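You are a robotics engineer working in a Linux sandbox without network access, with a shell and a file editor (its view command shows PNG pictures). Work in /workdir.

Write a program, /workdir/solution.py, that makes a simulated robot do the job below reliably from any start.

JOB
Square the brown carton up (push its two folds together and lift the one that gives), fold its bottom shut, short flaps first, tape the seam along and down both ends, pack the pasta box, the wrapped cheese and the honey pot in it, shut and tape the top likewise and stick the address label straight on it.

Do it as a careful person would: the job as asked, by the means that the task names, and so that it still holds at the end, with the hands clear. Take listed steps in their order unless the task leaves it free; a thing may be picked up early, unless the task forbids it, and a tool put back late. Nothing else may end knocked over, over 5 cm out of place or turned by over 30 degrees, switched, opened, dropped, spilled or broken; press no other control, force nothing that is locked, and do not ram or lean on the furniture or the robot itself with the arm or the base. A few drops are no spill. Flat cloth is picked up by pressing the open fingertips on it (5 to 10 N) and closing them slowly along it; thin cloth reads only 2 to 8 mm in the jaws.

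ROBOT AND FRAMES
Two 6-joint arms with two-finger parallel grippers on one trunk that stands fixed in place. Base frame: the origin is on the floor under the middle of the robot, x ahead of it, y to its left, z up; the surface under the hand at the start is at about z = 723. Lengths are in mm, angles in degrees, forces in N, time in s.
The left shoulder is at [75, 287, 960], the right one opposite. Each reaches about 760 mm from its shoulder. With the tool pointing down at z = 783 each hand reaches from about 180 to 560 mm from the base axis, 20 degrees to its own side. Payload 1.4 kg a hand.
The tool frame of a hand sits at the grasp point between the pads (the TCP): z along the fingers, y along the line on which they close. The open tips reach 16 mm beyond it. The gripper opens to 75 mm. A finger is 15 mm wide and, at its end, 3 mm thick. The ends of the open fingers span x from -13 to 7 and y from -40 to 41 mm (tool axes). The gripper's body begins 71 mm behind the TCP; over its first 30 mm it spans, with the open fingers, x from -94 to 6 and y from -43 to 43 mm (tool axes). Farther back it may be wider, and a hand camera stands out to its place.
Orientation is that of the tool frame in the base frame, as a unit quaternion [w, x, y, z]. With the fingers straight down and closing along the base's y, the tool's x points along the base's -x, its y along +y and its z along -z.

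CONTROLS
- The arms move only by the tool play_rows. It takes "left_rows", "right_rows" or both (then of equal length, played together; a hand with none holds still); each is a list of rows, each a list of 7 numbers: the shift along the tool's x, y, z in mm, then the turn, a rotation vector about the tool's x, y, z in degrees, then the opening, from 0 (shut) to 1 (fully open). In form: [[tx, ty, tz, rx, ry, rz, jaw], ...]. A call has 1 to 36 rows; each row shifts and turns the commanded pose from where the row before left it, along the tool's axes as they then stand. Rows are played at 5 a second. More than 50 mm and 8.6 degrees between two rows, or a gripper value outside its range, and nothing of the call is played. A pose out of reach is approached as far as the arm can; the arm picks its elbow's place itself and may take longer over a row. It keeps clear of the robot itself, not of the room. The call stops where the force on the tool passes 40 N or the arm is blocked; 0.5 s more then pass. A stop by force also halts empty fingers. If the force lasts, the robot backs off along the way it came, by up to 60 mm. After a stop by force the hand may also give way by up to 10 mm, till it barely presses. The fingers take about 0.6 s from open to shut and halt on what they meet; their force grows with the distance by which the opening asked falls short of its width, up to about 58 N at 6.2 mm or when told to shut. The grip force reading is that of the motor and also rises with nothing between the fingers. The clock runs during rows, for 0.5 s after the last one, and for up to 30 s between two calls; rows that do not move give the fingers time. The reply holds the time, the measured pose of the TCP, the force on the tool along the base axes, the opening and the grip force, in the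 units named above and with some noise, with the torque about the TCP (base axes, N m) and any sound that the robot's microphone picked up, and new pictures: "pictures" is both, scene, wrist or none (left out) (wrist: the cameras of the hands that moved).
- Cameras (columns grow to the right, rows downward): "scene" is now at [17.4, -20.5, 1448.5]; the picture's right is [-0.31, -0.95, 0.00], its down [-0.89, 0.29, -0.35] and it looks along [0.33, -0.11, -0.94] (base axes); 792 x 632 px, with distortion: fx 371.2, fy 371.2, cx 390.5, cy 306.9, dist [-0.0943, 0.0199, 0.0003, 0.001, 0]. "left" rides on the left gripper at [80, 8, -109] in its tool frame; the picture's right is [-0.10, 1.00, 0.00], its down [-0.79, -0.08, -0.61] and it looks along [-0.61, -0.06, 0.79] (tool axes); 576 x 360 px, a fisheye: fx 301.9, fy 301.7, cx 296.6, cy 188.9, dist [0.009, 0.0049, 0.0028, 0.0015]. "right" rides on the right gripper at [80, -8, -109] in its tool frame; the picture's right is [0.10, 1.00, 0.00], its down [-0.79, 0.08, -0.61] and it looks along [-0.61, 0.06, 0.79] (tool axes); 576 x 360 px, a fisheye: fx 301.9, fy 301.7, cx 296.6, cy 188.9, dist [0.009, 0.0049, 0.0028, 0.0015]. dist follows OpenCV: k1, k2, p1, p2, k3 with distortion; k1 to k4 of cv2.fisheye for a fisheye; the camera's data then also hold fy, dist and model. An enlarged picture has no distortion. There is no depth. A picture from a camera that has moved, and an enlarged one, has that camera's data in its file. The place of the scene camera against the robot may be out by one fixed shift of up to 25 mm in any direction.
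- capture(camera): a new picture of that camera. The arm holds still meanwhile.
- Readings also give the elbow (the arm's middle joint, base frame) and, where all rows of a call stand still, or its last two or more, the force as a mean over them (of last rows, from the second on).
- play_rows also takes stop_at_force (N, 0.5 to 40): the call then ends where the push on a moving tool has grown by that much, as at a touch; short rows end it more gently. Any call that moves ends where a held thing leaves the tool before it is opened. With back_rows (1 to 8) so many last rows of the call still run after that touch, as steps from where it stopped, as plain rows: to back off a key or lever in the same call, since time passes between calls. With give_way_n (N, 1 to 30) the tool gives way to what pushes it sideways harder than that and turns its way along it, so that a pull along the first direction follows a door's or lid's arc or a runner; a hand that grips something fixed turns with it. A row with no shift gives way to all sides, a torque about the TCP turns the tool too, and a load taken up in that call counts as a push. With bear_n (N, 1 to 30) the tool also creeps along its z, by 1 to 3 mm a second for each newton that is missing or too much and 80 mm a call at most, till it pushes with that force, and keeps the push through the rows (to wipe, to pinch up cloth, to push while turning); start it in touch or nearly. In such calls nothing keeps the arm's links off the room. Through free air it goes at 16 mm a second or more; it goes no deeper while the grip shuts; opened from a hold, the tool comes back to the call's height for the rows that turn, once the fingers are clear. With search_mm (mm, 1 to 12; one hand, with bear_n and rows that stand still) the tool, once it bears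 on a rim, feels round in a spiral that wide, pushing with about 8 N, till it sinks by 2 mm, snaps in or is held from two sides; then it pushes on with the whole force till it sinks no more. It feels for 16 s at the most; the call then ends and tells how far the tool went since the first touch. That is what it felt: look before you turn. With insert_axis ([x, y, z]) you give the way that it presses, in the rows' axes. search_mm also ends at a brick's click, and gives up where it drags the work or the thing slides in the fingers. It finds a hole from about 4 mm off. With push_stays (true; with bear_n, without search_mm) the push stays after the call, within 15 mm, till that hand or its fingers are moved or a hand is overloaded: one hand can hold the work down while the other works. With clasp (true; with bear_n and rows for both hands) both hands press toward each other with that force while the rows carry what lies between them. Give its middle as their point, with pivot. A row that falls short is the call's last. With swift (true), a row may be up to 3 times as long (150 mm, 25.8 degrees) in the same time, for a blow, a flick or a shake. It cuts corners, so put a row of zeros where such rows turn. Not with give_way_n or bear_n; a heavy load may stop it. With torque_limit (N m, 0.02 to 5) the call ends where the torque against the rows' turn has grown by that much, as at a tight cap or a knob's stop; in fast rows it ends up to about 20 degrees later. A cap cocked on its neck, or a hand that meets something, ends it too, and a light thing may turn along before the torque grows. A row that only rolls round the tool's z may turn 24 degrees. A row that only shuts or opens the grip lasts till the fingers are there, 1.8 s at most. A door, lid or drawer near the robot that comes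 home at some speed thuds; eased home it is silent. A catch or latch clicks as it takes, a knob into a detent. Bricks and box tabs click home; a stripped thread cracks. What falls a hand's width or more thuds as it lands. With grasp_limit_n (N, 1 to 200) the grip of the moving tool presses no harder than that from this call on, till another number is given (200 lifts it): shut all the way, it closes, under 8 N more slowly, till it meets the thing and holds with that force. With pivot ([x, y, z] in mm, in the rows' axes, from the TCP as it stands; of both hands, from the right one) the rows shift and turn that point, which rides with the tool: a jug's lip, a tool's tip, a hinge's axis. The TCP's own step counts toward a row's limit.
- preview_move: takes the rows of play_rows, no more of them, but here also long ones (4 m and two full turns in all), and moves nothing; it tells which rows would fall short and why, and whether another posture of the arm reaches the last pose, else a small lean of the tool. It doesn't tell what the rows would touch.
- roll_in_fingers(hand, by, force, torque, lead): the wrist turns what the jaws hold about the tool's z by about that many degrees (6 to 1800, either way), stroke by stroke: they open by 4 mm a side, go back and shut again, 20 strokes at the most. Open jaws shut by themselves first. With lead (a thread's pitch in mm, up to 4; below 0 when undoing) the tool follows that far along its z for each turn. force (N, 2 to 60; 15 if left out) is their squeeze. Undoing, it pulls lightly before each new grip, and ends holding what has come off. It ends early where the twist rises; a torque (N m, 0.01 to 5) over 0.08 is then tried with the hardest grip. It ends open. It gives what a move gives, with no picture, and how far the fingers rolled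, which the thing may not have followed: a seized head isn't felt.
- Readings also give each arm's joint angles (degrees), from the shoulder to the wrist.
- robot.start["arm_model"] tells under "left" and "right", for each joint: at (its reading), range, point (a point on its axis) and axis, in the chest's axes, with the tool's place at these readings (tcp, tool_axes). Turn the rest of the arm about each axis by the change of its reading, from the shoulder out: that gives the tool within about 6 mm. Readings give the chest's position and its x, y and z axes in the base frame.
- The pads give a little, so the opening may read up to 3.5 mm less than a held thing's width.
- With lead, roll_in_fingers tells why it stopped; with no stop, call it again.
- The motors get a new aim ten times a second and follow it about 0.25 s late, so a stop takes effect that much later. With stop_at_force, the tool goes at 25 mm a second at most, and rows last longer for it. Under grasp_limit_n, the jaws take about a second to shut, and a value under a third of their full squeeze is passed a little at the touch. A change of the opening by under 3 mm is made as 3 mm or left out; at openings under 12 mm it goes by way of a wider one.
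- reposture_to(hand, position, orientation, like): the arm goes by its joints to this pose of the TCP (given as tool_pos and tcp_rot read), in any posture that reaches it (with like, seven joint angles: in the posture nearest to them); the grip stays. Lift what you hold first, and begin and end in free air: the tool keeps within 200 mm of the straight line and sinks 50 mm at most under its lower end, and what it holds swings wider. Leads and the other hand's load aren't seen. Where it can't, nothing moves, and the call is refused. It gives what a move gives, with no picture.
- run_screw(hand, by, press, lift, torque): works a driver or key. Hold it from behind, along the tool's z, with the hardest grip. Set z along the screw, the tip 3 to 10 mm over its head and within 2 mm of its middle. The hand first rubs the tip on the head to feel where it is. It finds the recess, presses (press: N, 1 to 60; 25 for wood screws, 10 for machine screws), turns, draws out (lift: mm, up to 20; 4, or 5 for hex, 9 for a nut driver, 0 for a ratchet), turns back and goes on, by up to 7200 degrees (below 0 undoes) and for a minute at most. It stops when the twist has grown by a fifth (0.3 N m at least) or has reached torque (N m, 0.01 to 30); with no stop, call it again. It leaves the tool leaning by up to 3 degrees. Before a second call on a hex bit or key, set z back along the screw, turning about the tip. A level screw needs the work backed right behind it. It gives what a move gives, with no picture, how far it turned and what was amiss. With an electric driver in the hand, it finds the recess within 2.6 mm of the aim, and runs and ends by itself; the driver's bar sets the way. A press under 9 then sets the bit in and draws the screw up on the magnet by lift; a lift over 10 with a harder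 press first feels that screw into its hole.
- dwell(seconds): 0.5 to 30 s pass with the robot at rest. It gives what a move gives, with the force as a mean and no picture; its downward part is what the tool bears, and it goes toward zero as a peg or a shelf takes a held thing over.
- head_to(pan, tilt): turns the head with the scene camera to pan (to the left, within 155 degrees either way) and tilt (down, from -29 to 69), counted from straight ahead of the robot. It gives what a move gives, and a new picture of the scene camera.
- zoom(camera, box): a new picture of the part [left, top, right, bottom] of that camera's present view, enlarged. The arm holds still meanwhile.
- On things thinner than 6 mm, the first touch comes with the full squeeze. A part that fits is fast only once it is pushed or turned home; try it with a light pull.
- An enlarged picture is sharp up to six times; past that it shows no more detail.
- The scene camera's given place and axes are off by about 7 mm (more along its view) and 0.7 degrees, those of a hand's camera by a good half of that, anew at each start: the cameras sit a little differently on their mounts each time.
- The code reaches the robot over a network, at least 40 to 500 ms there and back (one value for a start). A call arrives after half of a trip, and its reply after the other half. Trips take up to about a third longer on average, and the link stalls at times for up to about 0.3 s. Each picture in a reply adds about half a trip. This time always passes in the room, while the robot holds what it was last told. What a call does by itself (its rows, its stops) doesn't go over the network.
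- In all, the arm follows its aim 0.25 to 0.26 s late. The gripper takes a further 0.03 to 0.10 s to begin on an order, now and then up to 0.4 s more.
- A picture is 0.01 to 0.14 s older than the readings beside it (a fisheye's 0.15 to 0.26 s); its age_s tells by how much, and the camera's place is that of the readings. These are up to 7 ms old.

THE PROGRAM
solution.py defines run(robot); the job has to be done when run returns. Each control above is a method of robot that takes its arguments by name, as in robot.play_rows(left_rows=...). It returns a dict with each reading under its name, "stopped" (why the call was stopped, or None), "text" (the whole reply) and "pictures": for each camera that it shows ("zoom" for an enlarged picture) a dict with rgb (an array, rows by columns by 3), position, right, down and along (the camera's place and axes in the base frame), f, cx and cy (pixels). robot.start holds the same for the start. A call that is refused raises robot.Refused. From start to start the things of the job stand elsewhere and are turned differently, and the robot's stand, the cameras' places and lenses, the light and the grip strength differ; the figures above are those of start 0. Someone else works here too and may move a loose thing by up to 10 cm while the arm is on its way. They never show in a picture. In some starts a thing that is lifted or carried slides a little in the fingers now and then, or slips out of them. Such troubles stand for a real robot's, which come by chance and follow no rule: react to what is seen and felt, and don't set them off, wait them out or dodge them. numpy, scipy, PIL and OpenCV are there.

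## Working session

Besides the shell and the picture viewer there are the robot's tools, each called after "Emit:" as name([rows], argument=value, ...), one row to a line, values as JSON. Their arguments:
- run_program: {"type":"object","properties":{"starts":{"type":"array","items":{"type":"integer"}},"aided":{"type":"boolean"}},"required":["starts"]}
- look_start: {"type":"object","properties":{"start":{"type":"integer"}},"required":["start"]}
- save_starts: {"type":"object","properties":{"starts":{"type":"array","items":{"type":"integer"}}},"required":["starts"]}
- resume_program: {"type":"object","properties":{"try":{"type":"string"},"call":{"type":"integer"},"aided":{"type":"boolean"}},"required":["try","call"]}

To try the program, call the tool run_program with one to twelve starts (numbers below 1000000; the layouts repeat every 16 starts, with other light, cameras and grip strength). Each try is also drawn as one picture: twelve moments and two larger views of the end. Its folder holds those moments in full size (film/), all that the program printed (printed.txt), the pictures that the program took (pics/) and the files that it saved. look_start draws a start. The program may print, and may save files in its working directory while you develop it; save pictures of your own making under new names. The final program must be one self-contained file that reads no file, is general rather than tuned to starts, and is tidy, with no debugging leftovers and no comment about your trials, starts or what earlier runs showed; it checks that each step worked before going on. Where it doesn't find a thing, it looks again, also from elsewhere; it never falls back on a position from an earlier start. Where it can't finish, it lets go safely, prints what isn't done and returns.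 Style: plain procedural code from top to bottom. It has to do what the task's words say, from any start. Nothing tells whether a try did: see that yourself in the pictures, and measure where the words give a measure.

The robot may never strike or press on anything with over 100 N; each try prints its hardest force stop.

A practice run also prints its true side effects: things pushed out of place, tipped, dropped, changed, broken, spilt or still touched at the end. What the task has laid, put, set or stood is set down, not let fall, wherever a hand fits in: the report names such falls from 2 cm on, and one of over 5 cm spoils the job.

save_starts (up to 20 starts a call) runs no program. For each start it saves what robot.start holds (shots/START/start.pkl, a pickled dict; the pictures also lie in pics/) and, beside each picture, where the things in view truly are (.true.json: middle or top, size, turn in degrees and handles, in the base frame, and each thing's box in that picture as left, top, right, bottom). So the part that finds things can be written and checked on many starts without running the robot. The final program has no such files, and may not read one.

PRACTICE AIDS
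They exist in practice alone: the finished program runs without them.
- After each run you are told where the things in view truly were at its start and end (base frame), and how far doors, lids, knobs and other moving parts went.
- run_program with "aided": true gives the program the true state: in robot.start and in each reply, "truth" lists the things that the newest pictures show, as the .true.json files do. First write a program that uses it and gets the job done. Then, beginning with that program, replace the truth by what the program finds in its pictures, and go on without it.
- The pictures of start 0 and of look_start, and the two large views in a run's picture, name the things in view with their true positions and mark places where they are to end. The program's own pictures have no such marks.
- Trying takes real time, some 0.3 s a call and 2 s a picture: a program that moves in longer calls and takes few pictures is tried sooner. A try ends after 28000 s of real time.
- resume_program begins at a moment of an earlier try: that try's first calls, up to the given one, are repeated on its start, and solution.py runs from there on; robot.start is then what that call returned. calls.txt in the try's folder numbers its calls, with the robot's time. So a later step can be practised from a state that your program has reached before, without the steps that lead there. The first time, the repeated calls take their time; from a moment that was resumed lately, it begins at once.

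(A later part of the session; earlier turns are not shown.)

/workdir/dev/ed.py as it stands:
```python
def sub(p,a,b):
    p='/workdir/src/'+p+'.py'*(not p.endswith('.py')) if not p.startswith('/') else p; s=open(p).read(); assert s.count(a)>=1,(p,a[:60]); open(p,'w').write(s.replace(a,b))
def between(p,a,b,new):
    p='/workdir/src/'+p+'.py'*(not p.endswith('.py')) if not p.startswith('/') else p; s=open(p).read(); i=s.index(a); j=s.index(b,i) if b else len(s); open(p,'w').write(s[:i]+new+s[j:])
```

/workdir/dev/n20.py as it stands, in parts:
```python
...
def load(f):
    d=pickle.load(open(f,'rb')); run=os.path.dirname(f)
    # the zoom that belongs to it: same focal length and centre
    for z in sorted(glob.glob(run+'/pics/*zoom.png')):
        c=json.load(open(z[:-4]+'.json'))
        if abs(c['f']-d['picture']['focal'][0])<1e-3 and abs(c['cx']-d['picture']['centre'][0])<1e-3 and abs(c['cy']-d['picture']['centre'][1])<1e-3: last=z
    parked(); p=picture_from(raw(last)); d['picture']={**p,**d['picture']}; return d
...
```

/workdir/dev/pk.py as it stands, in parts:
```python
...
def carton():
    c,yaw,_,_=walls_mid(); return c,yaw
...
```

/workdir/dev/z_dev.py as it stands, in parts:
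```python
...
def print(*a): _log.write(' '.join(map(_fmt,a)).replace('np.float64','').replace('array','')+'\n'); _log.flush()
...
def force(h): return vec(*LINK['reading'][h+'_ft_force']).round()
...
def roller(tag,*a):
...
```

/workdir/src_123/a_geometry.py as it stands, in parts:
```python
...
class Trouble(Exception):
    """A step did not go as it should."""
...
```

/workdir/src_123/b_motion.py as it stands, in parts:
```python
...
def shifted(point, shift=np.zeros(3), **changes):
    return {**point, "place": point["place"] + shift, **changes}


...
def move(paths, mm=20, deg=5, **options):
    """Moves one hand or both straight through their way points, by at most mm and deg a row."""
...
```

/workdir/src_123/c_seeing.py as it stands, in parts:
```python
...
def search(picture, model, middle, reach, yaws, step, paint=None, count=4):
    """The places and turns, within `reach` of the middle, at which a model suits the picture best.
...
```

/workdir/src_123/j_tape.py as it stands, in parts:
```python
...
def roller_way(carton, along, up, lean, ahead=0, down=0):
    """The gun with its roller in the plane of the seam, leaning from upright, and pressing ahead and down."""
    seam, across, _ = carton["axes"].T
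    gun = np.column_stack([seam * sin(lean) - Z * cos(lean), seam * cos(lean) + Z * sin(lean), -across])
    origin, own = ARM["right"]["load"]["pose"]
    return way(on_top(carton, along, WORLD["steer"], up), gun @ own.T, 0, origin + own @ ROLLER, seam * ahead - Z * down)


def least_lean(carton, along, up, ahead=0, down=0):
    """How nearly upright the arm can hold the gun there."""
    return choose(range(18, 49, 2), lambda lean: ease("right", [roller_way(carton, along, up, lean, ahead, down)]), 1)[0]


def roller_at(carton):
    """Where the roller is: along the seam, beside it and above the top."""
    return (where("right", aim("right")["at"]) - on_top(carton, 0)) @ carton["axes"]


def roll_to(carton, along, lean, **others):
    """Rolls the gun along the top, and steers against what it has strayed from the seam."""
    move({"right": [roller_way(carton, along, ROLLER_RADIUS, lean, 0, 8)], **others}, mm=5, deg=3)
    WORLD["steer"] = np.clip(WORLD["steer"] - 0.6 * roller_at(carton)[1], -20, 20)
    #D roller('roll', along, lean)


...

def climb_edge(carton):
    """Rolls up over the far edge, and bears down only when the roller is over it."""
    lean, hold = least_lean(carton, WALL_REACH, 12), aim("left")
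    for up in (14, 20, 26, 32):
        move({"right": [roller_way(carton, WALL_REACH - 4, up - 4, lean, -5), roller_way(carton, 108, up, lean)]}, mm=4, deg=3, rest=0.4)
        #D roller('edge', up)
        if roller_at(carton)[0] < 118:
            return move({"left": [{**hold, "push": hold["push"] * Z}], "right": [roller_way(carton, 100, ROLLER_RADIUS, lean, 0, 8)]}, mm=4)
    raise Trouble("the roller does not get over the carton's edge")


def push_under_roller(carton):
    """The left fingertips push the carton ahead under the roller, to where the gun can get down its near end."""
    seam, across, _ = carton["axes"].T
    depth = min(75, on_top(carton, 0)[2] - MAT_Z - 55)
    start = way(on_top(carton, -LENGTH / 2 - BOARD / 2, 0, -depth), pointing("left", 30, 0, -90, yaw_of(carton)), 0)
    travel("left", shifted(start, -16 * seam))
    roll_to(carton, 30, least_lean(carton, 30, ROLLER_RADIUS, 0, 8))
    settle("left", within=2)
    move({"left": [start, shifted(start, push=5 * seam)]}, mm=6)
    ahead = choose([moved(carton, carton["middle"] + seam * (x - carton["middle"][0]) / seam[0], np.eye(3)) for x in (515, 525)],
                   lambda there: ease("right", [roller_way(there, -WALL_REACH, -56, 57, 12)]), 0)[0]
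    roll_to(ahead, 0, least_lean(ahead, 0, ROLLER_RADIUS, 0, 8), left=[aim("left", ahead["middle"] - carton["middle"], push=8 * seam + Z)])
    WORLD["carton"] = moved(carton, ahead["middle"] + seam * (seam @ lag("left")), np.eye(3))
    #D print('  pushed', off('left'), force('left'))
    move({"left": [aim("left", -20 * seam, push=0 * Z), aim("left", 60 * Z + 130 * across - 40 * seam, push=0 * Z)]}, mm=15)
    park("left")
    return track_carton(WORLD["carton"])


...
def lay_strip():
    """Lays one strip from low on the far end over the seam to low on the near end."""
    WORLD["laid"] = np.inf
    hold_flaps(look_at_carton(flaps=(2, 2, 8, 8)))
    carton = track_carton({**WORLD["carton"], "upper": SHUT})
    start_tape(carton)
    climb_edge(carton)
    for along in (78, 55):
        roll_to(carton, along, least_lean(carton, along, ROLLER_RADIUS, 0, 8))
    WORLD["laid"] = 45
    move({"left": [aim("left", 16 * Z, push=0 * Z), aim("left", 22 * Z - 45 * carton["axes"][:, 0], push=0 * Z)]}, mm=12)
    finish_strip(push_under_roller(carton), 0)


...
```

View /workdir/pics/m.png

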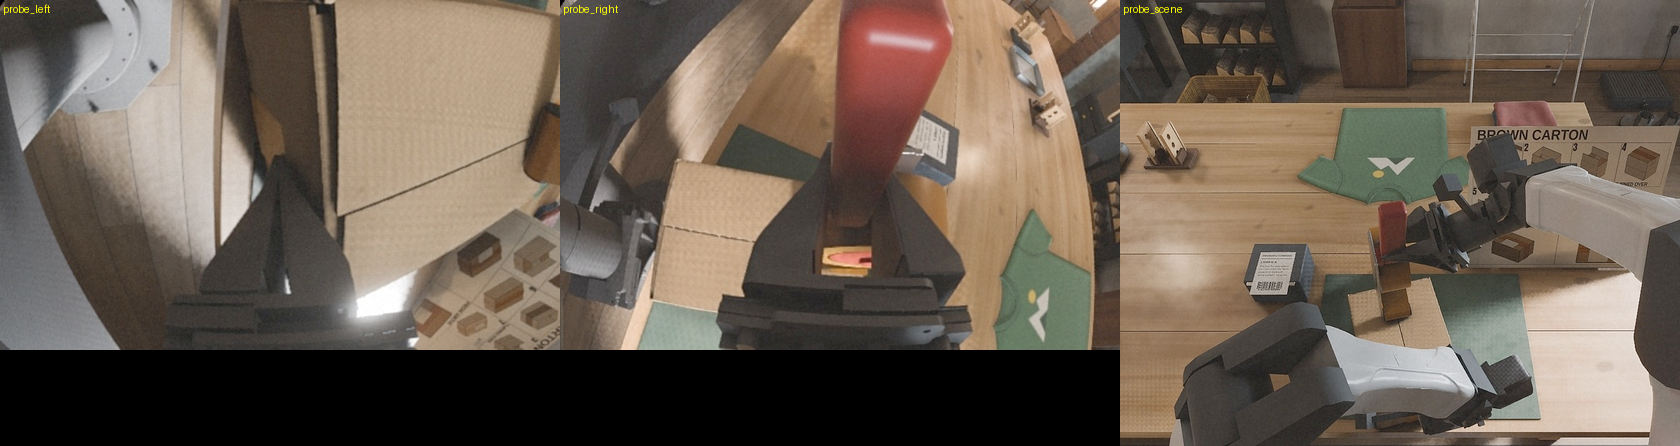

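```bash
cd /workdir && cat src/f_look.py; grep -n "MAT_Z\b" src/a_geometry.py; cat src/k_flip.py
```

```text
# ---------------------------------------------------------------- finding things

# Where a thing is looked for first, from the middle of the mat, how far round there, and at which turns.
ZONES = {"pasta box": (vec(-30, 420, 0), vec(290, 240), np.arange(-90, 90, 6)),
         "wrapped cheese": (vec(-30, 420, 0), vec(290, 240), np.arange(-90, 90, 6)),
         "label": (vec(170, 330, 0), vec(200, 200), np.arange(-44, 45, 4)),
         "honey pot": (vec(-50, -440, 0), vec(220, 200), np.zeros(1)),
         "tape gun": (vec(-90, -320, 0), vec(150, 150), np.arange(-45, 46, 3))}
# The other shapes and turns in which a thing is looked for, once it may have fallen.
TUMBLES = {"honey pot": [("lying pot", np.arange(-180, 0, 10)), ("lying pot", np.arange(0, 180, 10))],
           "tape gun": [("tape gun", np.arange(48, 315, 4))]}


def turn_head(pan):
    if WORLD["pan"] != pan:
        WORLD["pan"], WORLD["view"] = pan, picture_from(call("head_to", pan=pan, tilt=58)["pictures"]["scene"])


def locate_again(picture, thing, reach):
    turns = [0] if thing["shape"] == "honey pot" else thing["yaw"] + np.arange(-6, 7, 3)
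    return locate(picture, thing["shape"], thing["place"], reach, turns, 3, behind=carton_solids())


def close_picture(thing):
    points = placed(thing["shape"], thing["place"], thing["axes"])[0]
    middle = (points.min(0) + points.max(0)) / 2
    return scene_picture(middle, norm(points - middle).max() + 60)


def find_thing(name):
    """Finds a thing with the scene camera. If in doubt, it looks farther round, with the head turned."""
    offset, reach, yaws = ZONES[name]
    middle, found = WORLD["mat"] + offset, []
    forms = [(name, yaws)] + TUMBLES.get(name, []) * (name in WORLD["fallen"])
    park()
    for pan, more in ((0, 0), (round(heading(middle) / 2), 100), (round(heading(middle)), 40)):
        turn_head(pan)
        picture = scene_picture(middle, reach.max() + more + 110)
        roughs = [locate(picture, form, middle, reach + more, turns, 6) for form, turns in forms]
        found.append(max((locate_again(close_picture(rough), rough, 9) for rough in roughs), key=likeness))
        if likeness(found[-1]) > 0.8:
            break
    turn_head(0)
    thing = max(found, key=lambda one: likeness(one) + 0.1 * (one is found[0]))
    #D seen_thing(name, thing, len(found))
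    if likeness(thing) < 0.55:
        raise Trouble(f"the {name} is not to be seen")
    WORLD["things"][name] = thing
    return thing


def confirmed(hand, name):
    """Looks at a thing with the camera of the hand over it; gives nothing if it may have been moved meanwhile.

    That camera judges best where the thing lies to its right or left, so only this is taken over.
    If it fails twice at one place, the scene camera has found the thing there twice and is right.
    """
    thing, picture = WORLD["things"][name], hand_picture(hand)
    now = locate(picture, thing["shape"], thing["place"], 15, [thing["yaw"]], 3, behind=carton_solids())
    #D e = placed(now['shape'], now['place'], now['axes'], picture['eye']); save(name, picture, e[0], e[2]); refresh(); seen_thing(name, now, 0); print('     shift', now['place'] - thing['place'])
    if likeness(now) > 0.48 and now["share"] > 0.4 and norm(now["place"] - thing["place"]) < 14:
        sideways = picture["axes"][:, 0] * (1, 1, 0)
        return {**thing, "place": thing["place"] + sideways * np.clip(sideways @ (now["place"] - thing["place"]), -7, 7)}
    doubted, WORLD["doubted"] = WORLD.get("doubted", 0), thing["place"]
    return thing if norm(thing["place"] - doubted) < 4 else None


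def survey():
    for name in ZONES:
        find_thing(name)


def look_at_flat(near):
    """The flat carton, looked for close to where it lay and, if it is not there, farther round."""
    for reach, swing, step in ((12, 6, 4), (130, 45, 7)):
        flat = locate(scene_picture(near["place"], 270 + reach), "flat carton", near["place"], reach,
                      near["yaw"] + np.arange(-swing, swing + 1, 3), step, MAT_Z)
        #D print('  flat', flat['place'][:2], flat['yaw'], '%.2f %.2f' % (flat['share'], flat['colour']), flat['count'])
        if flat["share"] > 0.55:
            return flat
    raise Trouble("the flat carton is not to be seen")


def flipped(carton, place, yaw):
    """The carton standing with its other end up."""
    return carton_at(place, turn(Z * yaw), carton["lower"], carton["upper"], -carton["shear"])


def all_poses(carton):
    """The carton on each of its faces, at headings all round."""
    place, ends = carton["middle"], sorted((carton["upper"], carton["lower"]), key=sum, reverse=True)
    standing = [carton_at(place, turn(Z * yaw), *order) for order in (ends, ends[::-1]) for yaw in range(-25, 111, 45)]
    return standing + [carton_at(place, turn(Z * yaw) @ axes, *ends) for axes in (ON_SIDE, ON_END) for yaw in range(-135, 181, 45)]


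def credit(picture, carton):
    """How well a fitted carton suits the picture: its edges are met, and the mat does not show where its boards are."""
    points = np.array([middle + axes @ (half * (i, j, 0)) for middle, axes, half in boards(carton).values()
                       for i in (-0.5, 0.5) for j in (-0.5, 0.5)])
    return carton["share"] * min(1, np.mean(redness(picture, points) > WORLD["least red"]) / 0.7)


def look_at_carton(guess=None, shear=2, flaps=5, or_else=(), anyhow=False):
    """Parks the hands and finds the carton; shear and flaps tell how far the guess may be off in these.

    It may also be as in one of the guesses `or_else`, and with `anyhow` it may have tumbled into any pose.
    """
    def best(picture, guesses, reach, swing):
        found = [locate_carton(picture, one, reach, swing, shear, flaps) for one in guesses]
        return max(({**carton, "share": credit(picture, carton)} for carton in found), key=lambda carton: carton["share"])

    guess = WORLD["carton"] = guess or WORLD["carton"]
    park()
    picture = scene_picture(guess["middle"], 290)
    near, far = best(picture, [guess], 30, 10), best(picture, [guess, *or_else], 120, 25)
    carton = far if far["share"] > near["share"] + 0.04 * (norm(near["middle"] - guess["middle"]) < 25) else near
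    if carton["share"] < 0.5:
        poses = all_poses(guess) if anyhow else [moved(guess, guess["middle"], turn(Z * yaw)) for yaw in (0, -45, 45)]
        rough = best(scene_picture(guess["middle"], 480), poses, 240, 25)
        picture = scene_picture(rough["middle"], 290)
        far = best(picture, [rough], 10, 5)
        carton = far if far["share"] > carton["share"] + 0.08 else carton
    #D seen_carton(picture, guess, carton, near, far, shear, flaps)
    if carton["share"] < 0.38:
        raise Trouble("the carton is not as it should be")
    WORLD["carton"] = carton
    return carton


def look_at_top():
    """Finds the carton with its flaps folded; they may lie shut or stand ajar."""
    return look_at_carton({**WORLD["carton"], "upper": SHUT}, flaps=0, or_else=[{**WORLD["carton"], "upper": AJAR}])


def track_carton(guess):
    """Finds the carton close to a guess with the hands where they are; if they hide it, the guess stands."""
    now = locate_carton(scene_picture(guess["middle"], 290), guess, 20, 5, 0.3, 0)
    #D print('  track', '%.2f' % now['share'], now['count'], now['middle'] - guess['middle'], yaw_of(now) - yaw_of(guess), '|', now['middle'].round(), round(yaw_of(now)), true_carton())
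    WORLD["carton"] = now if now["count"] > 60 and now["share"] > 0.4 else guess
    return WORLD["carton"]


def check_place():
    """Makes sure that the carton has not left its place since it was found; the hands stay where they are."""
    carton = WORLD["carton"]
    picture = scene_picture(carton["middle"], 290)
    now = locate_carton(picture, carton, 5, 0, 0.3, 2)
    #D print('  still', '%.2f' % now['share'], now['count'], now['middle'] - carton['middle'])
    if now["count"] > 50 and (now["share"] < 0.6 * carton["share"] or norm(now["middle"] - carton["middle"]) > 9):
        WORLD["carton"] = locate_carton(picture, carton, 120, 25, 0.3, 2)
        raise Trouble("the carton is no longer where it was found")
18:TABLE_Z, MAT_Z = 720.0, 723.0
# ---------------------------------------------------------------- turning the carton over

def fork_ways(grip, yaw, pitch, squeeze=0, out=0):
    """Both open hands on the carton's long walls, each with the tip of its outer finger; grip lies between these tips."""
    ways = {}
    for hand, s in SIDE.items():
        outward, axes = s * turn(Z * yaw) @ Y, turn(Z * yaw) @ turn(-Y * pitch) @ pointing(hand, 0, 30)
        ways[hand] = way(grip + outward * ((WIDTH + BOARD) / 2 + out), axes, JAW_SPAN, vec(0, s * JAW_SPAN / 2, 16), -squeeze * outward)
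    return ways


def move_forks(*steps, **options):
    move({hand: [fork_ways(*step)[hand] for step in steps] for hand in SIDE}, **options)


def stand_on_end(carton):
    """Lifts the carton by its near end, so that it swings down between the fingertips, and sets it on its far end."""
    yaw, seam = yaw_of(carton), carton["axes"][:, 0]
    grip = carton["middle"] - 95 * seam
    end = moved(carton, vec(510, np.clip(grip[1], -20, 40)), turn(Y * 90) @ turn(-Z * yaw))
    down = end["middle"] + 95 * Z
    for hand, point in fork_ways(grip - 30 * seam + 95 * Z, yaw, 45, 0, 45).items():
        travel(hand, point, rest=0)
    check_place()
    move_forks((grip - 15 * seam + 30 * Z, yaw, 58, 0, 26), (grip, yaw, 62, 0, 22), (grip, yaw, 62, 0, 8), mm=14, rest=0.6)
    settle(*SIDE, within=2)
    move_forks((grip, yaw, 62, 12), mm=6, rest=0.4)
    #D tell('fork', off('left'), off('right'))
    arc = [down + vec(reach - 131, 0, np.sqrt(255 ** 2 - reach ** 2) - 219) for reach in (15, 50, 80, 105, 131)]
    move_forks((arc[0] + 18 * Z, yaw, 45, 12), (arc[0] + 18 * Z, 0, 12, 12), mm=10, deg=3, rest=0.6)
    #D tell('air', off('left'), off('right'))
    move_forks(*[(place, 0, 15, 12) for place in arc], mm=7, rest=0.4)
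    #D tell('down', off('left'), off('right'))
    move_forks((down, 0, 15), (down, 0, 15, 0, 20), mm=6)
    move_forks((down + vec(-15, 0, 55), 0, 23, 0, 25), (down + vec(-80, 0, 75), 0, 25, 0, 110))
    return end


def set_upright(place, yaw, leeway=1.0):
    """Brings the carton, however it lies, to stand at a place with its open end up and its seam at a heading."""
    for _ in range(8):
        carton = WORLD["carton"]
        if is_lying(carton):
            stand_on_far_end(place, yaw)
        elif is_shut(carton):
            look_at_carton(stand_on_end(carton), flaps=1, or_else=[carton], anyhow=True)
        elif norm((carton["middle"] - place)[:2]) > 12 * leeway or abs(yaw_of(carton) - yaw) > 3.5 * leeway:
            swing_round(place, yaw)
            leeway *= 1.25
        else:
            return
    raise Trouble("the carton does not get to its place")


def taping_spot():
    """The place and heading at which the carton is shut: there the arm can hold the tape gun nearly upright at its far end."""
    x, y, _ = WORLD["mat"]
    place = vec(np.clip(x - 88, 406, 422), np.clip(y + 45, -25, 30), 0)
    return place, 13.5 + place[1] / 12


def stand_up():
    """Stands the carton up, bottom uppermost, with a short flap toward each hand."""
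    x, y, _ = WORLD["mat"]
    set_upright(vec(np.clip(x - 50, 420, 440), np.clip(0, y - 80, y + 80), 0), 90, 3.5)


def turn_over():
    """Turns the carton from its open flaps onto its taped bottom, by way of its far end."""
    set_upright(*taping_spot())
```

```bash
cd /workdir && cat src/h_turn.py; python3 -c "
import cv2
a=cv2.imread('runs/128_start173/probe_left.jpg'); b=cv2.imread('runs/129_start173/probe_left.jpg')
import numpy as np
f=lambda im:cv2.resize((255*(im[0:300,150:400]/255.)**0.7).astype('uint8'),None,fx=2.6,fy=2.6,interpolation=cv2.INTER_CUBIC)
cv2.imwrite('pics/m.png',np.hstack([f(a),f(b)]))"
```

```text
# ---------------------------------------------------------------- turning the carton

PINCH = vec(3, 0, 16)


def flap_grip(hand, carton, flap, offset, slant):
    """A pinch on a flap, in the carton's own frame. The fingers come slanting from the hand's side, their roots clear of its edge."""
    middle, own, half = boards(carton)[flap]
    out, along, _ = own.T
    inward = along * np.sign(-SIDE[hand] * along[1])
    axes = frame(inward * sin(slant) - out * cos(slant), np.cross(out, inward))
    place = middle + out * (half[0] - np.clip(86 * cos(slant) - 13, 19, 28)) + inward * offset
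    return carton["axes"].T @ (place - carton["middle"]), carton["axes"].T @ axes


def gripping(carton, grip, up=0, jaw=0):
    return way(carton["middle"] + carton["axes"] @ grip[0] + Z * up, carton["axes"] @ grip[1], jaw, PINCH)


def drawn_back(point, distance, up=0, **changes):
    return shifted(point, Z * up - point["axes"][:, 2] * distance, **changes)


def camera_room(hand, carton, point):
    """How far the hand's camera stays from the carton."""
    camera = carried(hand_balls(hand, 0)[:3], point["place"] - point["axes"] @ point["at"], point["axes"])
    return gap_to_solids(camera, boards(carton).values())


def tumble_ways(carton, flap, place, yaw, hand, offset, slant, dip):
    """Way points for standing a lying carton on its far end: to reach its flap, to pinch it, to carry it and to leave it."""
    grip, middle = flap_grip(hand, carton, flap, offset, slant), carton["middle"]
    old_yaw = heading(boards(carton)[flap][1][:, 0]) + 180
    ahead, across = turn(Z * old_yaw)[:, :2].T
    edge = vec(*middle[:2], MAT_Z) + ahead * max(ahead @ (m - middle) + np.abs(ahead @ a) @ half for m, a, half in boards(carton).values())

    def tilted(angle):
        return moved(carton, edge + turn(across * angle) @ (middle - edge), turn(across * angle))

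    dipped = gripping(tilted(dip), grip)["axes"]
    pinch = [{**gripping(tilted(dip * part), grip, jaw=jaw), "axes": dipped} for part, jaw in ((0, 50), (0.5, 20), (0.7, 0))]
    poses = [moved(carton, tilted(dip)["middle"] + (place - tilted(dip)["middle"]) * min(1, 1.3 * t),
                   turn(Z * wrapped(yaw - old_yaw) * t) @ turn(across * (dip + (90 - dip) * t))) for t in np.linspace(0, 1, 6)]
    carry, end = [gripping(pose, grip, 30) for pose in poses], gripping(poses[-1], grip)
    leave = [{**end, "jaw": 30}, drawn_back(end, 25, 40, jaw=30), drawn_back(end, 60, 45, jaw=30)]
    return [drawn_back(pinch[0], 75), pinch[0]], pinch[1:], carry + [end], leave


def plan_tumble(carton, flap, place, yaw):
    """The hand and the way points that suit a tumble best; nothing if the flap is out of reach."""
    def worth(choice):
        ways = sum(tumble_ways(carton, flap, place, yaw, *choice), [])
        held = gripping(carton, flap_grip(choice[0], carton, flap, *choice[1:3]))
        return min(ease(choice[0], ways, surroundings()), camera_room(choice[0], carton, held))

    edge, leans = boards(carton)[flap][2][1] - 117, ((60, 15), (60, 25), (65, 15), (65, 25), (60, 35), (65, 35), (70, 25), (70, 35))
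    choices = [(hand, offset - edge, slant, dip) for slant, dip in leans for offset in (-10, -35, -60) for hand in SIDE]
    choice, value = choose(choices, worth, 3.5)
    #D print('  tumble', choice, round(value))
    return (choice[0], *tumble_ways(carton, flap, place, yaw, *choice)) if value >= 0 else None


def tumble(hand, reach, pinch, carry, leave):
    """Takes the lying carton by the flap at its upper near edge and stands it on its far end."""
    travel(hand, reach[0])
    check_place()
    settle(hand, within=2)
    move({hand: reach[1:]}, mm=12)
    move({hand: pinch}, mm=6, deg=3, grasp_limit_n=30, rest=0.6)
    #D tell('pinch', read_gap(hand), off(hand)); shot('pinch', where(hand), 130)
    if not 0.8 < read_gap(hand) < 9:
        move({hand: pinch[::-1] + reach[::-1]}, mm=8)
        raise Trouble("the carton's flap is not caught")
    move({hand: carry[:-1]}, mm=15, deg=4, rest=0.6)
    settle(hand, within=3)
    #D tell('carried', read_gap(hand), off(hand))
    move({hand: carry[-1:]}, mm=5, rest=0.4)
    move({hand: leave[:1]}, rest=0.6)
    move({hand: leave[1:]}, mm=15)


def stand_on_far_end(place, yaw):
    """Stands the lying carton up, with its seam at the heading if that can be done in one go."""
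    carton = WORLD["carton"]
    side = max(range(4), key=lambda side: wall(carton, side)[0][2])
    across = 90 * (side in (LEFT, RIGHT))
    yaw = yaw if abs(yaw - across) < 30 else across
    plan = plan_tumble(carton, (side, -1), place, yaw - across)
    if plan:
        tumble(*plan)
        look_at_carton(flipped(carton, place, yaw), shear=4, or_else=[carton], anyhow=True)
    elif across and abs(yaw_of(carton)) < 35:
        lean_tube(carry_tube(take_tube(carton)), 96)
    else:
        raise Trouble("the carton's flap is out of reach")


def true_up():
    """Twists the standing carton square by its short flaps."""
    def holding(hand, pitch, shear, up, jaw):
        middle, own, half = boards(carton)[FAR if hand == "left" else NEAR, 1]
        return way(middle + own[:, 0] * (half[0] - 28) + Z * up, pointing(hand, pitch, yaw=yaw_of(carton) - 90 - shear), jaw, PINCH)

    def move_both(*steps, **options):
        move({hand: [holding(hand, pitch, *step) for step in steps] for hand in SIDE}, **options)

    beyond = 0
    for _ in range(4):
        carton = WORLD["carton"]
        shear = carton["shear"]
        if abs(shear) < 2.5 or carton["upper"].max() > 25:
            return
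        beyond -= 0.5 * shear
        pitch = choose((14, 20, 26, 32), lambda pitch: min(ease(hand, [holding(hand, pitch, shear, 55, 40)]) for hand in SIDE), 4)[0]
        for hand in SIDE:
            travel(hand, holding(hand, pitch, shear, 55, 40), rest=0)
        check_place()
        settle(*SIDE, within=2)
        move_both((shear, 0, 40), mm=12, rest=0.4)
        move_both((shear, 0, 0), grasp_limit_n=30, rest=0.8)
        move_both((shear, 7, 0), (beyond, 7, 0), mm=4, deg=2, rest=3)
        #D tell('twist', beyond, read_gap('left'), read_gap('right'), off('left'), off('right'))
        move_both((0, 7, 0), (0, 0, 0), mm=4, deg=2, rest=0.4)
        move_both((0, 0, 30), rest=0.6)
        move_both((0, 55, 30), mm=14)
        look_at_carton({**carton, "shear": shear / 2}, shear=4)


def swing_round(place, yaw):
    """Lifts the standing carton by a long flap and sets it down at a place, with its seam at a heading."""
    carton = WORLD["carton"]
    poses = [moved(carton, carton["middle"] + (place - carton["middle"]) * t, turn(Z * 1.04 * (yaw - yaw_of(carton)) * t))
             for t in np.linspace(0, 1, 6)]

    def ways(offset, slant):
        grip = flap_grip("right", carton, (RIGHT, 1), offset, slant)
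        first, last = gripping(carton, grip, jaw=40), gripping(poses[-1], grip, jaw=30)
        return [drawn_back(first, 50, 35), first], [gripping(pose, grip, 20) for pose in poses], [last, drawn_back(last, 50, 45)]

    choice = choose([(offset, slant) for slant in (60, 50, 40) for offset in (-10, -35)], lambda c: ease("right", sum(ways(*c), [])))[0]
    #D print('  swing', choice)
    reach, carry, leave = ways(*choice)
    travel("right", reach[0])
    check_place()
    settle("right", within=2)
    move({"right": reach[1:]}, mm=14)
    move({"right": [aim("right", jaw=0)]}, grasp_limit_n=30, rest=0.6)
    #D tell('pinch', read_gap('right'), off('right'))
    if 0.8 < read_gap("right") < 9:
        move({"right": carry}, mm=15, deg=4, rest=0.6)
        settle("right", within=2)
        move({"right": [{**leave[0], "jaw": 0}]}, mm=5, rest=0.4)
        WORLD["carton"] = poses[-1]
    move({"right": [aim("right", jaw=30)]}, rest=0.6)
    move({"right": [drawn_back(aim("right"), 50, 45)]}, mm=15)
    look_at_carton(or_else=[carton], anyhow=True)
```

View /workdir/pics/m.png

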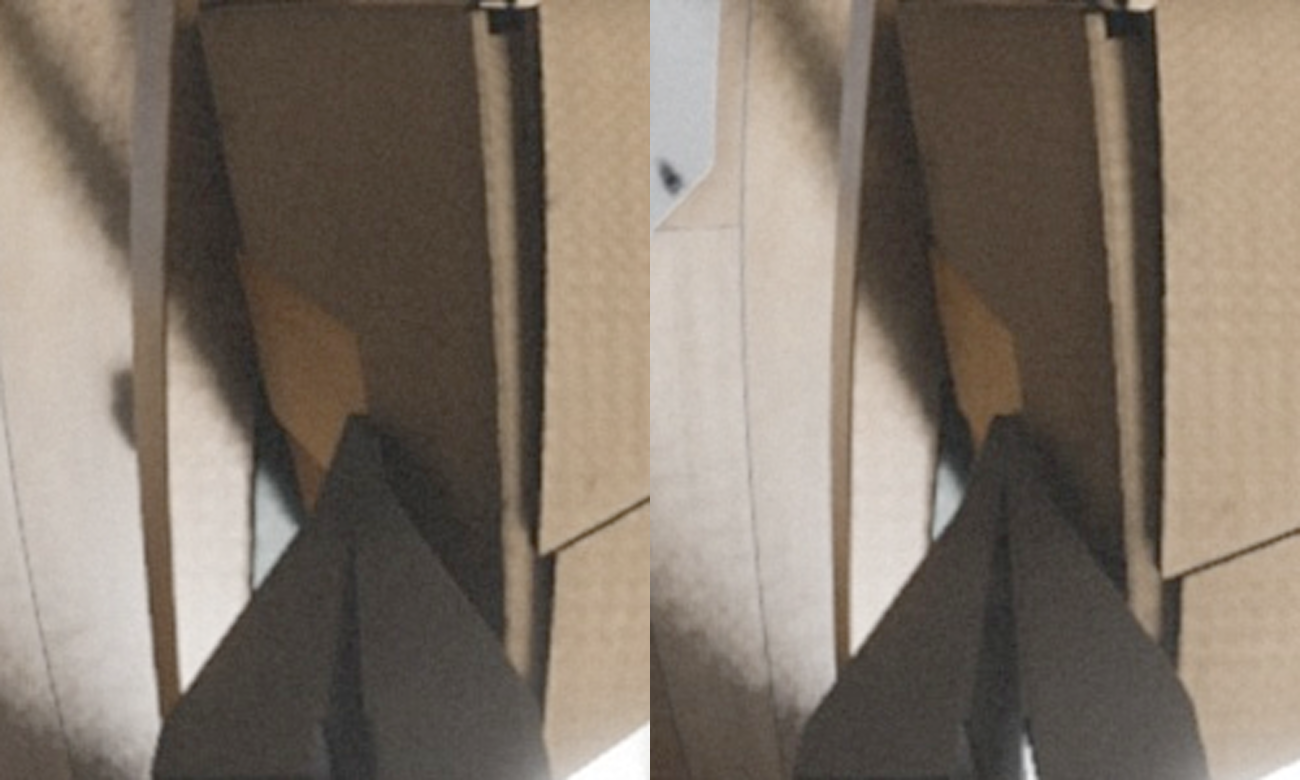

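```bash
cd /workdir && grep -n -i "mat" src/d_calibrate.py src/c_seeing.py | head -20; python3 - <<'EOF'
import glob,pickle,re,numpy as np
np.set_printoptions(precision=0,suppress=True)
out={}
for f in sorted(glob.glob('/workdir/runs/1[012]*_start*/mark_turn_over.pkl')):
    s=int(re.search(r'start(\d+)',f)[1]); d=pickle.load(open(f,'rb'))
    c=d['WORLD']['carton']; out[s%16]=(d['WORLD']['mat'][:2],c['middle'][:2],round(np.degrees(np.arctan2(c['axes'][1,0],c['axes'][0,0]))))
for k in sorted(out): print(k,*out[k])
EOF
```

```text
src/d_calibrate.py:11:def bench_edges(mat, flat):
src/d_calibrate.py:12:    """Edges of the mat and of the flat carton on it; each is given by x, y and yaw."""
src/d_calibrate.py:13:    a, b = (placed(name, vec(x, y, MAT_Z), turn(Z * yaw)) for name, (x, y, yaw) in (("mat", mat), ("flat carton", flat)))
src/d_calibrate.py:31:    """Finds the mat and the flat carton; their known sizes give the scene camera's height and tilt."""
src/d_calibrate.py:33:        picture = scene_picture(vec(430, 0, MAT_Z), half)
src/d_calibrate.py:34:        flat = locate(picture, "flat carton", vec(430, 0), half / 2.4, np.arange(-45, 46, 3), 7, MAT_Z)
src/d_calibrate.py:35:        mat = locate(picture, "mat", vec(430, 0), half / 2.4, np.arange(-6, 7, 2), 7, MAT_Z, flat["solids"])
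src/d_calibrate.py:36:        about = mat["place"]
src/d_calibrate.py:38:        guess = vec(*about[:2], mat["yaw"], *flat["place"][:2], flat["yaw"], 0, 0, 0)
src/d_calibrate.py:48:    raise Trouble("the mat with the flat carton is not to be seen")
src/d_calibrate.py:72:    steep = (eye[2] - MAT_Z) / norm(edges[0] - eye) > 0.3
src/d_calibrate.py:113:    """Measures both arms against the mat and the flat carton, with the cameras on the hands; tells whether all agrees."""
src/d_calibrate.py:114:    mat, flat = find_bench()
src/d_calibrate.py:115:    WORLD["mat"], edges, pictures = vec(*mat[:2], MAT_Z), bench_edges(mat, flat), []
src/d_calibrate.py:124:    WORLD["flat"] = look_at_flat({"place": vec(*flat[:2], MAT_Z), "yaw": flat[2]})
src/d_calibrate.py:127:    errors, jolt, agreeing = solve_errors(pictures, edges, WORLD["mat"])
src/d_calibrate.py:128:    #D print('  cal', len(pictures), agreeing, WORLD['mat'] + jolt[:3], jolt[5], '\n  ', errors['left'], '\n  ', errors['right'])
src/d_calibrate.py:131:    shift_scene(WORLD["mat"], jolt)
src/d_calibrate.py:132:    WORLD["mat"], WORLD["pan"] = WORLD["mat"] + jolt[:3], None
src/c_seeing.py:176:    maps = edge_maps(picture, int(step * picture["focal"][0] / norm(vec(*middle[:2], MAT_Z) - picture["eye"])) + 1)
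0 [ 370. -117.] [404. -22.] 9
1 [418. -65.] [406. -23.] 13
2 [511.  37.] [423.  35.] 16
3 [510.  80.] [425.  22.] 17
4 [419. -66.] [402. -25.] 12
5 [410. -17.] [405.  19.] 16
6 [412. -18.] [406.  24.] 17
7 [404. -12.] [404.  30.] 16
8 [519.  32.] [420.  31.] 16
9 [506.  83.] [418.  30.] 16
10 [463. -18.] [403.  24.] 17
11 [410.  82.] [403.  28.] 17
12 [510. -18.] [421.  22.] 15
13 [464. -14.] [402.  27.] 16
14 [407. -18.] [406.  26.] 15
15 [413.  36.] [401.  27.] 17
```

```bash
cd /workdir && grep -n '"mat"' src/*.py | head -5; sed -n 1,60p src/a_geometry.py | grep -n "LENGTH\|MAT"; cat src/i_flaps.py; grep -n "pushed \[" runs/1[012]*_start*/log.txt | awk -F'[][]' '{split($4,a," "); print a[1]+0, $1, $2}' | sort -n | head -8
```

```text
src/b_motion.py:4:WORLD = {"scene": (np.eye(3), np.zeros(3)), "mat": vec(420, 0, MAT_Z), "carton": None, "things": {}, "homes": {},
src/b_motion.py:218:    x, y, _ = WORLD["mat"]
src/b_motion.py:230:    table = block((WORLD["mat"][0] - 185, -700, 0), (1200, 900, MAT_Z if WORLD["things"] else 800))
src/c_seeing.py:257:    "mat": shape(rectangle(175, 225, 0), [], (-4, 4, 0), ring(165, 215, 0), ring(185, 235, 0), 10),
src/d_calibrate.py:13:    a, b = (placed(name, vec(x, y, MAT_Z), turn(Z * yaw)) for name, (x, y, yaw) in (("mat", mat), ("flat carton", flat)))
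18:TABLE_Z, MAT_Z = 720.0, 723.0
# ---------------------------------------------------------------- folding flaps

def flap_way(carton, side, angle, radius, axes, newtons=0, along=0, sense=1):
    """The shut fingers on an upper flap that stands at an angle, at a radius from its crease.

    With a sense of 1 they push it shut, from outside; with -1 they push it open.
    """
    _, inward, direction, _ = wall(carton, side)
    out, face = Z * cos(angle) + inward * sin(angle), sense * (inward * cos(angle) - Z * sin(angle))
    corner = TIP + vec(8, 3, 0) * np.tanh(4 * face @ axes)
    return way(hinge(carton, side) + direction * along + out * radius - face * BOARD / 2, axes, 0, corner, face * newtons)


def note_flap(side, angle):
    upper = WORLD["carton"]["upper"].copy()
    upper[side] = angle
    WORLD["carton"] = {**WORLD["carton"], "upper": upper}


def reach_flaps(sides, finger):
    """Brings each hand behind its flap. finger(hand, side, angle) gives the way points."""
    starts = {hand: finger(hand, side, min(WORLD["carton"]["upper"][side] - 22, 20)) for hand, side in sides.items()}
    for hand, start in starts.items():
        travel(hand, shifted(start, 45 * Z + 20 * SIDE[hand] * Y, axes=turn(-12 * SIDE[hand] * X) @ start["axes"]), rest=0)
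    check_place()
    move({hand: [start] for hand, start in starts.items()}, rest=0.6)
    settle(*sides, within=2.5)


def angle_at_finger(hand, side):
    arm = where(hand, aim(hand)["at"]) - hinge(WORLD["carton"], side)
    return wrapped(heading((arm[2], arm @ wall(WORLD["carton"], side)[1])) - 90) + 90


def fold_flaps(sides, finger, last):
    """Folds flaps stage by stage, and no farther if one sticks; gives the angle that they have come to."""
    angles = np.arange(last, min(WORLD["carton"]["upper"][side] for side in sides.values()) - 20, -8)[::-1]
    for stage in np.array_split(angles, len(angles) // 4 + 1):
        move({hand: [finger(hand, side, angle) for angle in stage] for hand, side in sides.items()}, mm=12, rest=0.2)
        #D print('    fold', stage[-1], *[(off(hand), round(angle_at_finger(hand, side))) for hand, side in sides.items()])
        if min(angle_at_finger(hand, side) for hand, side in sides.items()) < stage[-1] - 24:
            break
    for side in sides.values():
        note_flap(side, stage[-1])
    #D tell('fold', sides, last)
    return stage[-1]


def leave_flaps(sides, finger):
    back = {hand: [shifted(finger(hand, side, angle), push=0 * Z) for angle in np.linspace(WORLD["carton"]["upper"][side], 40, 7)]
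            for hand, side in sides.items()}
    move({hand: points + [shifted(points[-1], 45 * Z + 25 * SIDE[hand] * Y)] for hand, points in back.items()}, mm=15)


def crease(sides, finger, last, seconds):
    """Folds flaps, one for each hand, and holds them till their creases have set."""
    reach_flaps(sides, finger)
    if fold_flaps(sides, finger, last) == last:
        wait(seconds)
    leave_flaps(sides, finger)


def fold_short_flaps():
    """Folds the short flaps far in, so that they spring back no farther than level."""
    def finger(hand, side, angle):
        axes = pointing(hand, 12, np.interp(angle, (10, 80, 115, 155), (5, 30, 30, 15)), -90, yaw_of(WORLD["carton"]) - 90)
        radius = np.interp(angle, (-20, 20, 70, 115, 150), (62, 58, 70, 61, 54))
        return flap_way(WORLD["carton"], side, angle, radius, axes, np.interp(angle, (-10, 40), (0, 4)))

    for _ in range(3):
        crease({"left": FAR, "right": NEAR}, finger, 160, 22)
        carton = look_at_carton({**WORLD["carton"], "upper": vec(90, 90, 0, 0)}, flaps=(35, 35, 5, 5))
        if carton["upper"][:2].min() > 82:
            return
    raise Trouble("the short flaps do not stay down")


def long_finger(hand, side, angle):
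    axes = pointing(hand, 16 - 6 * SIDE[hand], np.interp(angle, (10, 75), (35, 45)), -20, yaw_of(WORLD["carton"]))
    return flap_way(WORLD["carton"], side, angle, np.interp(angle, (-20, 60), (66, 62)), axes, np.interp(angle, (0, 60), (0, 4)))


def fold_long_flaps():
    for _ in range(3):
        crease({"left": LEFT, "right": RIGHT}, long_finger, 90, 18)
        carton = look_at_carton({**WORLD["carton"], "upper": AJAR}, flaps=(3, 3, 22, 22))
        if carton["upper"][2:].min() > 42:
            return
    raise Trouble("the long flaps do not fold")


def fold_bottom():
    if WORLD["carton"]["upper"][:2].min() < 82:
        stand_up()
        true_up()
        fold_short_flaps()
    if WORLD["carton"]["upper"][2:].max() < 25:
        set_upright(*taping_spot())
    fold_long_flaps()
-18 runs/102_start9/log.txt:206:  pushed  -5.  4.  0.
-18 runs/109_start64/log.txt:241:  pushed  -2.  1.  9.
-17 runs/104_start39/log.txt:219:  pushed  -3. -1.  0.
-17 runs/104_start49/log.txt:434:  pushed  -6. -3. -1.
-17 runs/109_start74/log.txt:217:  pushed  -5. -3. -2.
-16 runs/102_start14/log.txt:214:  pushed  -5. -1.  0.
-16 runs/104_start34/log.txt:205:  pushed  -4.  3. -0.
-16 runs/109_start66/log.txt:220:  pushed  -2. -1.  2.
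```

```bash
cd /workdir && cat > solution.py <<'EOF'
import numpy as np, cv2
from scipy.spatial.transform import Rotation
def run(robot):
    s=robot.start
    f=open('log.txt','w')
    def axes(s,h):
        w,x,y,z=s[h+'_tcp_rot']; return Rotation.from_quat([x,y,z,w]).as_matrix()
    L,R=axes(s,'left'),axes(s,'right')
    seam=np.array([np.cos(.244),np.sin(.244),0]); Z=np.array([0,0,1.])
    for ahead,up,n in ((20,0,4),(0,8,3),(0,8,3),(15,0,3),(25,0,5),(25,0,5)):
        d=(seam*ahead+Z*up)/n
        r=robot.play_rows(left_rows=[[*map(float,L.T@d),0,0,0,0]]*n+[[0]*7]*2,right_rows=[[*map(float,R.T@seam*ahead*.7/n),0,0,0,0]]*n+[[0]*7]*2,pictures='scene')
        T={e['name']:e for e in r.get('truth') or []}
        f.write(f"{ahead} {up} {r['left_tool_pos']} {r['left_ft_force']} {r['stopped']} {T.get('brown carton left wall',{}).get('centre')} {T.get('brown carton right wall',{}).get('centre')}\n")
        if r['stopped']: break
    robot.head_to(pan=150,tilt=0)
EOF
```

```text
(no output)
```

Emit:
resume_program(try="123_start173", call=459, aided=true)

```text
start 173: the program ran to its end; ended at 1182 s after 7 calls; force stops 0; side effects: parcel left is still touched; parcel gun is still touched; picture: runs/130_start173/film.png
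truly, at the start (base frame, mm): pasta box middle [471.0, 286.0, 750.0], turned 88.0 degrees; brown carton inside top [410.0, 65.0, 806.0], turned -90.0 degrees; wrapped cheese middle [341.0, 289.0, 740.0], turned 23.0 degrees; honey pot middle [375.0, -431.0, 751.0], turned 39.0 degrees; address label middle [580.0, 300.0, 795.0], turned -90.0 degrees; brown carton back bottom flap middle [364.0, -95.0, 734.0], turned to 0.0 degrees (shut 90.0, open 0.0); brown carton back wall middle [455.0, -95.0, 734.0], turned to 178.0 degrees (shut 90.0, open 0.0); brown carton front bottom flap middle [364.0, 65.0, 725.0], turned to 0.0 degrees (shut 90.0, open 0.0); brown carton left bottom flap middle [368.0, 105.0, 731.0], turned to 0.0 degrees (shut 90.0, open 0.0); brown carton left wall middle [455.0, 105.0, 731.0], turned to 2.0 degrees (shut 90.0, open 0.0); brown carton back top flap middle [546.0, -95.0, 734.0], turned to 0.0 degrees (shut 90.0, open 0.0); red tape gun middle [459.0, -320.0, 749.0], turned 0.0 degrees; brown carton front top flap middle [546.0, 65.0, 725.0], turned to 0.0 degrees (shut 90.0, open 0.0); brown carton left top flap middle [542.0, 105.0, 731.0], turned to 0.0 degrees (shut 90.0, open 0.0); label feeder middle [606.0, 300.0, 757.0], turned -90.0 degrees
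truly, at the end (base frame, mm): brown carton middle [446.0, 116.0, 775.0], turned 14.0 degrees; address label middle [580.0, 300.0, 795.0], turned -90.0 degrees; brown carton left wall middle [348.0, 8.0, 775.0], turned to 88.6 degrees (shut 90.0, open 0.0); brown carton left top flap middle [387.0, 18.0, 817.0], turned to 97.4 degrees (shut 90.0, open 0.0); red tape gun middle [496.0, 40.0, 990.0], turned 13.0 degrees; brown carton front top flap middle [455.0, 76.0, 826.0], turned to 90.3 degrees (shut 90.0, open 0.0); brown carton back top flap middle [478.0, -3.0, 826.0], turned to 90.3 degrees (shut 90.0, open 0.0); brown carton front bottom flap middle [455.0, 76.0, 725.0], turned to 90.0 degrees (shut 90.0, open 0.0); brown carton back wall middle [488.0, -42.0, 775.0], turned to 91.4 degrees (shut 90.0, open 0.0); label feeder middle [606.0, 300.0, 757.0], turned -90.0 degrees
truly, parts that move: brown carton back bottom flap turns from 90 (shut) to 0 (open) degrees: 0 at the start, 0 to 0 on the way, 0 at the end; brown carton back wall turns from 90 (shut) to 0 (open) degrees: 178 at the start, 91.4 to 178 on the way, 91.4 at the end; brown carton front bottom flap turns from 90 (shut) to 0 (open) degrees: 0 at the start, 0 to 90 on the way, 90 at the end; brown carton left bottom flap turns from 90 (shut) to 0 (open) degrees: 0 at the start, 0 to 0 on the way, 0 at the end; brown carton left wall turns from 90 (shut) to 0 (open) degrees: 2 at the start, 2 to 88.6 on the way, 88.6 at the end; brown carton back top flap turns from 90 (shut) to 0 (open) degrees: 0 at the start, 0 to 90.3 on the way, 90.3 at the end; brown carton front top flap turns from 90 (shut) to 0 (open) degrees: 0 at the start, 0 to 90.3 on the way, 90.3 at the end; brown carton left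 top flap turns from 90 (shut) to 0 (open) degrees: 0 at the start, 0 to 97.5 on the way, 97.4 at the end
```

```bash
cd /workdir && cut -c1-300 runs/130_start173/log.txt
```

```text
20 0 [284.6, 5.4, 791.2] [-19.5, -5.5, 11.8] None [286.0, -9.0, 775.0] None
0 8 [284.0, 4.3, 792.7] [-13.6, -7.6, -0.7] None [286.0, -9.0, 775.0] None
0 8 [284.2, 3.8, 796.2] [-9.5, -2.6, -9.8] None [286.0, -9.0, 778.0] None
15 0 [297.5, 9.9, 797.9] [-8.3, -5.4, -6.7] None [300.0, -2.0, 776.0] None
25 0 [322.3, 12.6, 802.4] [-13.6, 2.6, 0.1] None [325.0, 1.0, 775.0] None
25 0 [345.5, 18.9, 802.8] [-15.4, 4.8, -2.3] None [348.0, 8.0, 776.0] None
```

```bash
cd /workdir && python3 - <<'EOF'
exec(open('dev/ed.py').read())
between('j_tape','def climb_edge(carton):','def push_under_roller(carton):','''def climb_edge(carton):
    """Rolls up over the far edge and bears down beyond it; a roller that is still behind the edge goes over it higher."""
    lean, hold = least_lean(carton, WALL_REACH, 12), aim("left")
    for along, up in ((108, 14), (105, 20), (102, 26), (100, 32)):
        move({"left": [hold] * 2, "right": [roller_way(carton, WALL_REACH - 4, up - 4, lean, -5), roller_way(carton, along, up, lean)]},
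             mm=4, deg=3, rest=0.4)
        #D roller('edge', up)
        if roller_at(carton)[0] < 113:
            move({"left": [{**hold, "push": hold["push"] * Z}], "right": [roller_way(carton, 100, ROLLER_RADIUS, lean, 0, 8)]}, mm=4)
            roll_to(carton, 78, least_lean(carton, 78, ROLLER_RADIUS, 0, 8))
            if roller_at(carton)[0] < 110:
                return
    raise Trouble("the roller does not get over the carton's edge")


''')
sub('j_tape','''    for along in (78, 55):
        roll_to(carton, along, least_lean(carton, along, ROLLER_RADIUS, 0, 8))
''','''    roll_to(carton, 55, least_lean(carton, 55, ROLLER_RADIUS, 0, 8))
''')
sub('j_tape','''    """The left fingertips push the carton ahead under the roller, to where the gun can get down its near end."""
''','''    """The left fingertips push the carton ahead under the roller, to where the gun can get down its near end.

    If that end catches on the mat's edge, they lift it a little.
    """
''')
sub('j_tape','''    move({"left": [start, shifted(start, push=5 * seam)]}, mm=6)
''','''    move({"left": [start, shifted(start, 20 * seam, push=7 * seam)]}, mm=5, rest=0.4)
    #D print('  first push', off('left'), force('left'), seam @ lag('left'))
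    if seam @ lag("left") < -12:
        move({"left": [aim("left", 18 * Z)]}, mm=4, rest=0.4)
''')
sub('j_tape','''    roll_to(ahead, 0, least_lean(ahead, 0, ROLLER_RADIUS, 0, 8), left=[aim("left", ahead["middle"] - carton["middle"], push=8 * seam + Z)])
''','''    pushing = aim("left", ahead["middle"] - carton["middle"] - 20 * seam, push=8 * seam + Z)
    roll_to(ahead, 0, least_lean(ahead, 0, ROLLER_RADIUS, 0, 8), left=[pushing])
''')
EOF
grep -n "wrapped cheese" -A7 runs/124_start192/log.txt | grep "grasp\|held\|low\|inside\|grip" | cut -c1-230; grep -h "inside wrapped" runs/12[0-4]_start*/log.txt | cut -c1-140 | head -30
```

```text
133:  grasp wrapped cheese 32.9 -15 0 8.2
139-  grip #387 50.2 [-0.  0.  0.] 6.3 | [399. -18. 776.] yaw 8 wall 88 B 96 90 90 90 T 1 -1 -29 -30
140-  held lifted #390 in hand [ 5.  4. 16.] model [-3.  0. 13.] tilt 1 [ 4. -3. -2.] 50.2 ('true', ([-130.,  235.,   42.]), 25, 1)
147:  inside wrapped cheese [-14.2  22.4 -43. ] 0.5 0.59 0.73 82 ('true', ([-15.,  23., -26.]), 0, 3)
149-  grasp honey pot 0 46 0 31.8
  inside wrapped cheese [ -0.2  14.5 -43. ] 0.1 0.60 0.86 82 ('true', ([  0.,  15., -26.]), -1, 0)
  inside wrapped cheese [ -3.  19. -43.] -0.6 0.61 0.81 82 ('true', ([ -2.,  19., -26.]), 0, 0)
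  inside wrapped cheese [  0.4  15.7 -43. ] 1.1 0.55 0.65 82 ('true', ([  0.,  16., -26.]), 1, 0)
  inside wrapped cheese [  3.4  13.3 -43. ] -0.8 0.59 0.63 82 ('true', ([  4.,  14., -26.]), -1, 0)
  inside wrapped cheese [-23.8  22.3 -43. ] 0.9 0.66 0.78 71 ('true', ([-22.,  23., -26.]), 0, 3)
  inside wrapped cheese [ -2.4  19.8 -43. ] -0.5 0.65 0.66 82 ('true', ([ -2.,  20., -24.]), 0, 0)
  inside wrapped cheese [ -4.1  20.4 -43. ] -0.8 0.63 0.60 82 ('true', ([ -4.,  21., -26.]), 0, 0)
  inside wrapped cheese [-23.1  20.8 -43. ] 0.4 0.63 0.81 74 ('true', ([-21.,  22., -26.]), 1, 3)
  inside wrapped cheese [ -3.7  21.3 -43. ] 0.1 0.63 0.82 82 ('true', ([ -2.,  23., -26.]), -1, 0)
  inside wrapped cheese [-24.6  19.4 -43. ] 0.7 0.61 0.61 72 ('true', ([-23.,  20., -24.]), 0, 4)
  inside wrapped cheese [-14.   22.4 -43. ] 0.0 0.64 0.73 82 ('true', ([-13.,  22., -26.]), 0, 3)
  inside wrapped cheese [ -3.2  20.1 -43. ] 0.4 0.66 0.66 82 ('true', ([ -2.,  21., -26.]), 0, 0)
  inside wrapped cheese [ -3.4  21.1 -43. ] -0.2 0.60 0.69 82 ('true', ([ -4.,  22., -26.]), 0, 0)
  inside wrapped cheese [-14.2  22.4 -43. ] 0.5 0.59 0.73 82 ('true', ([-15.,  23., -26.]), 0, 3)
```

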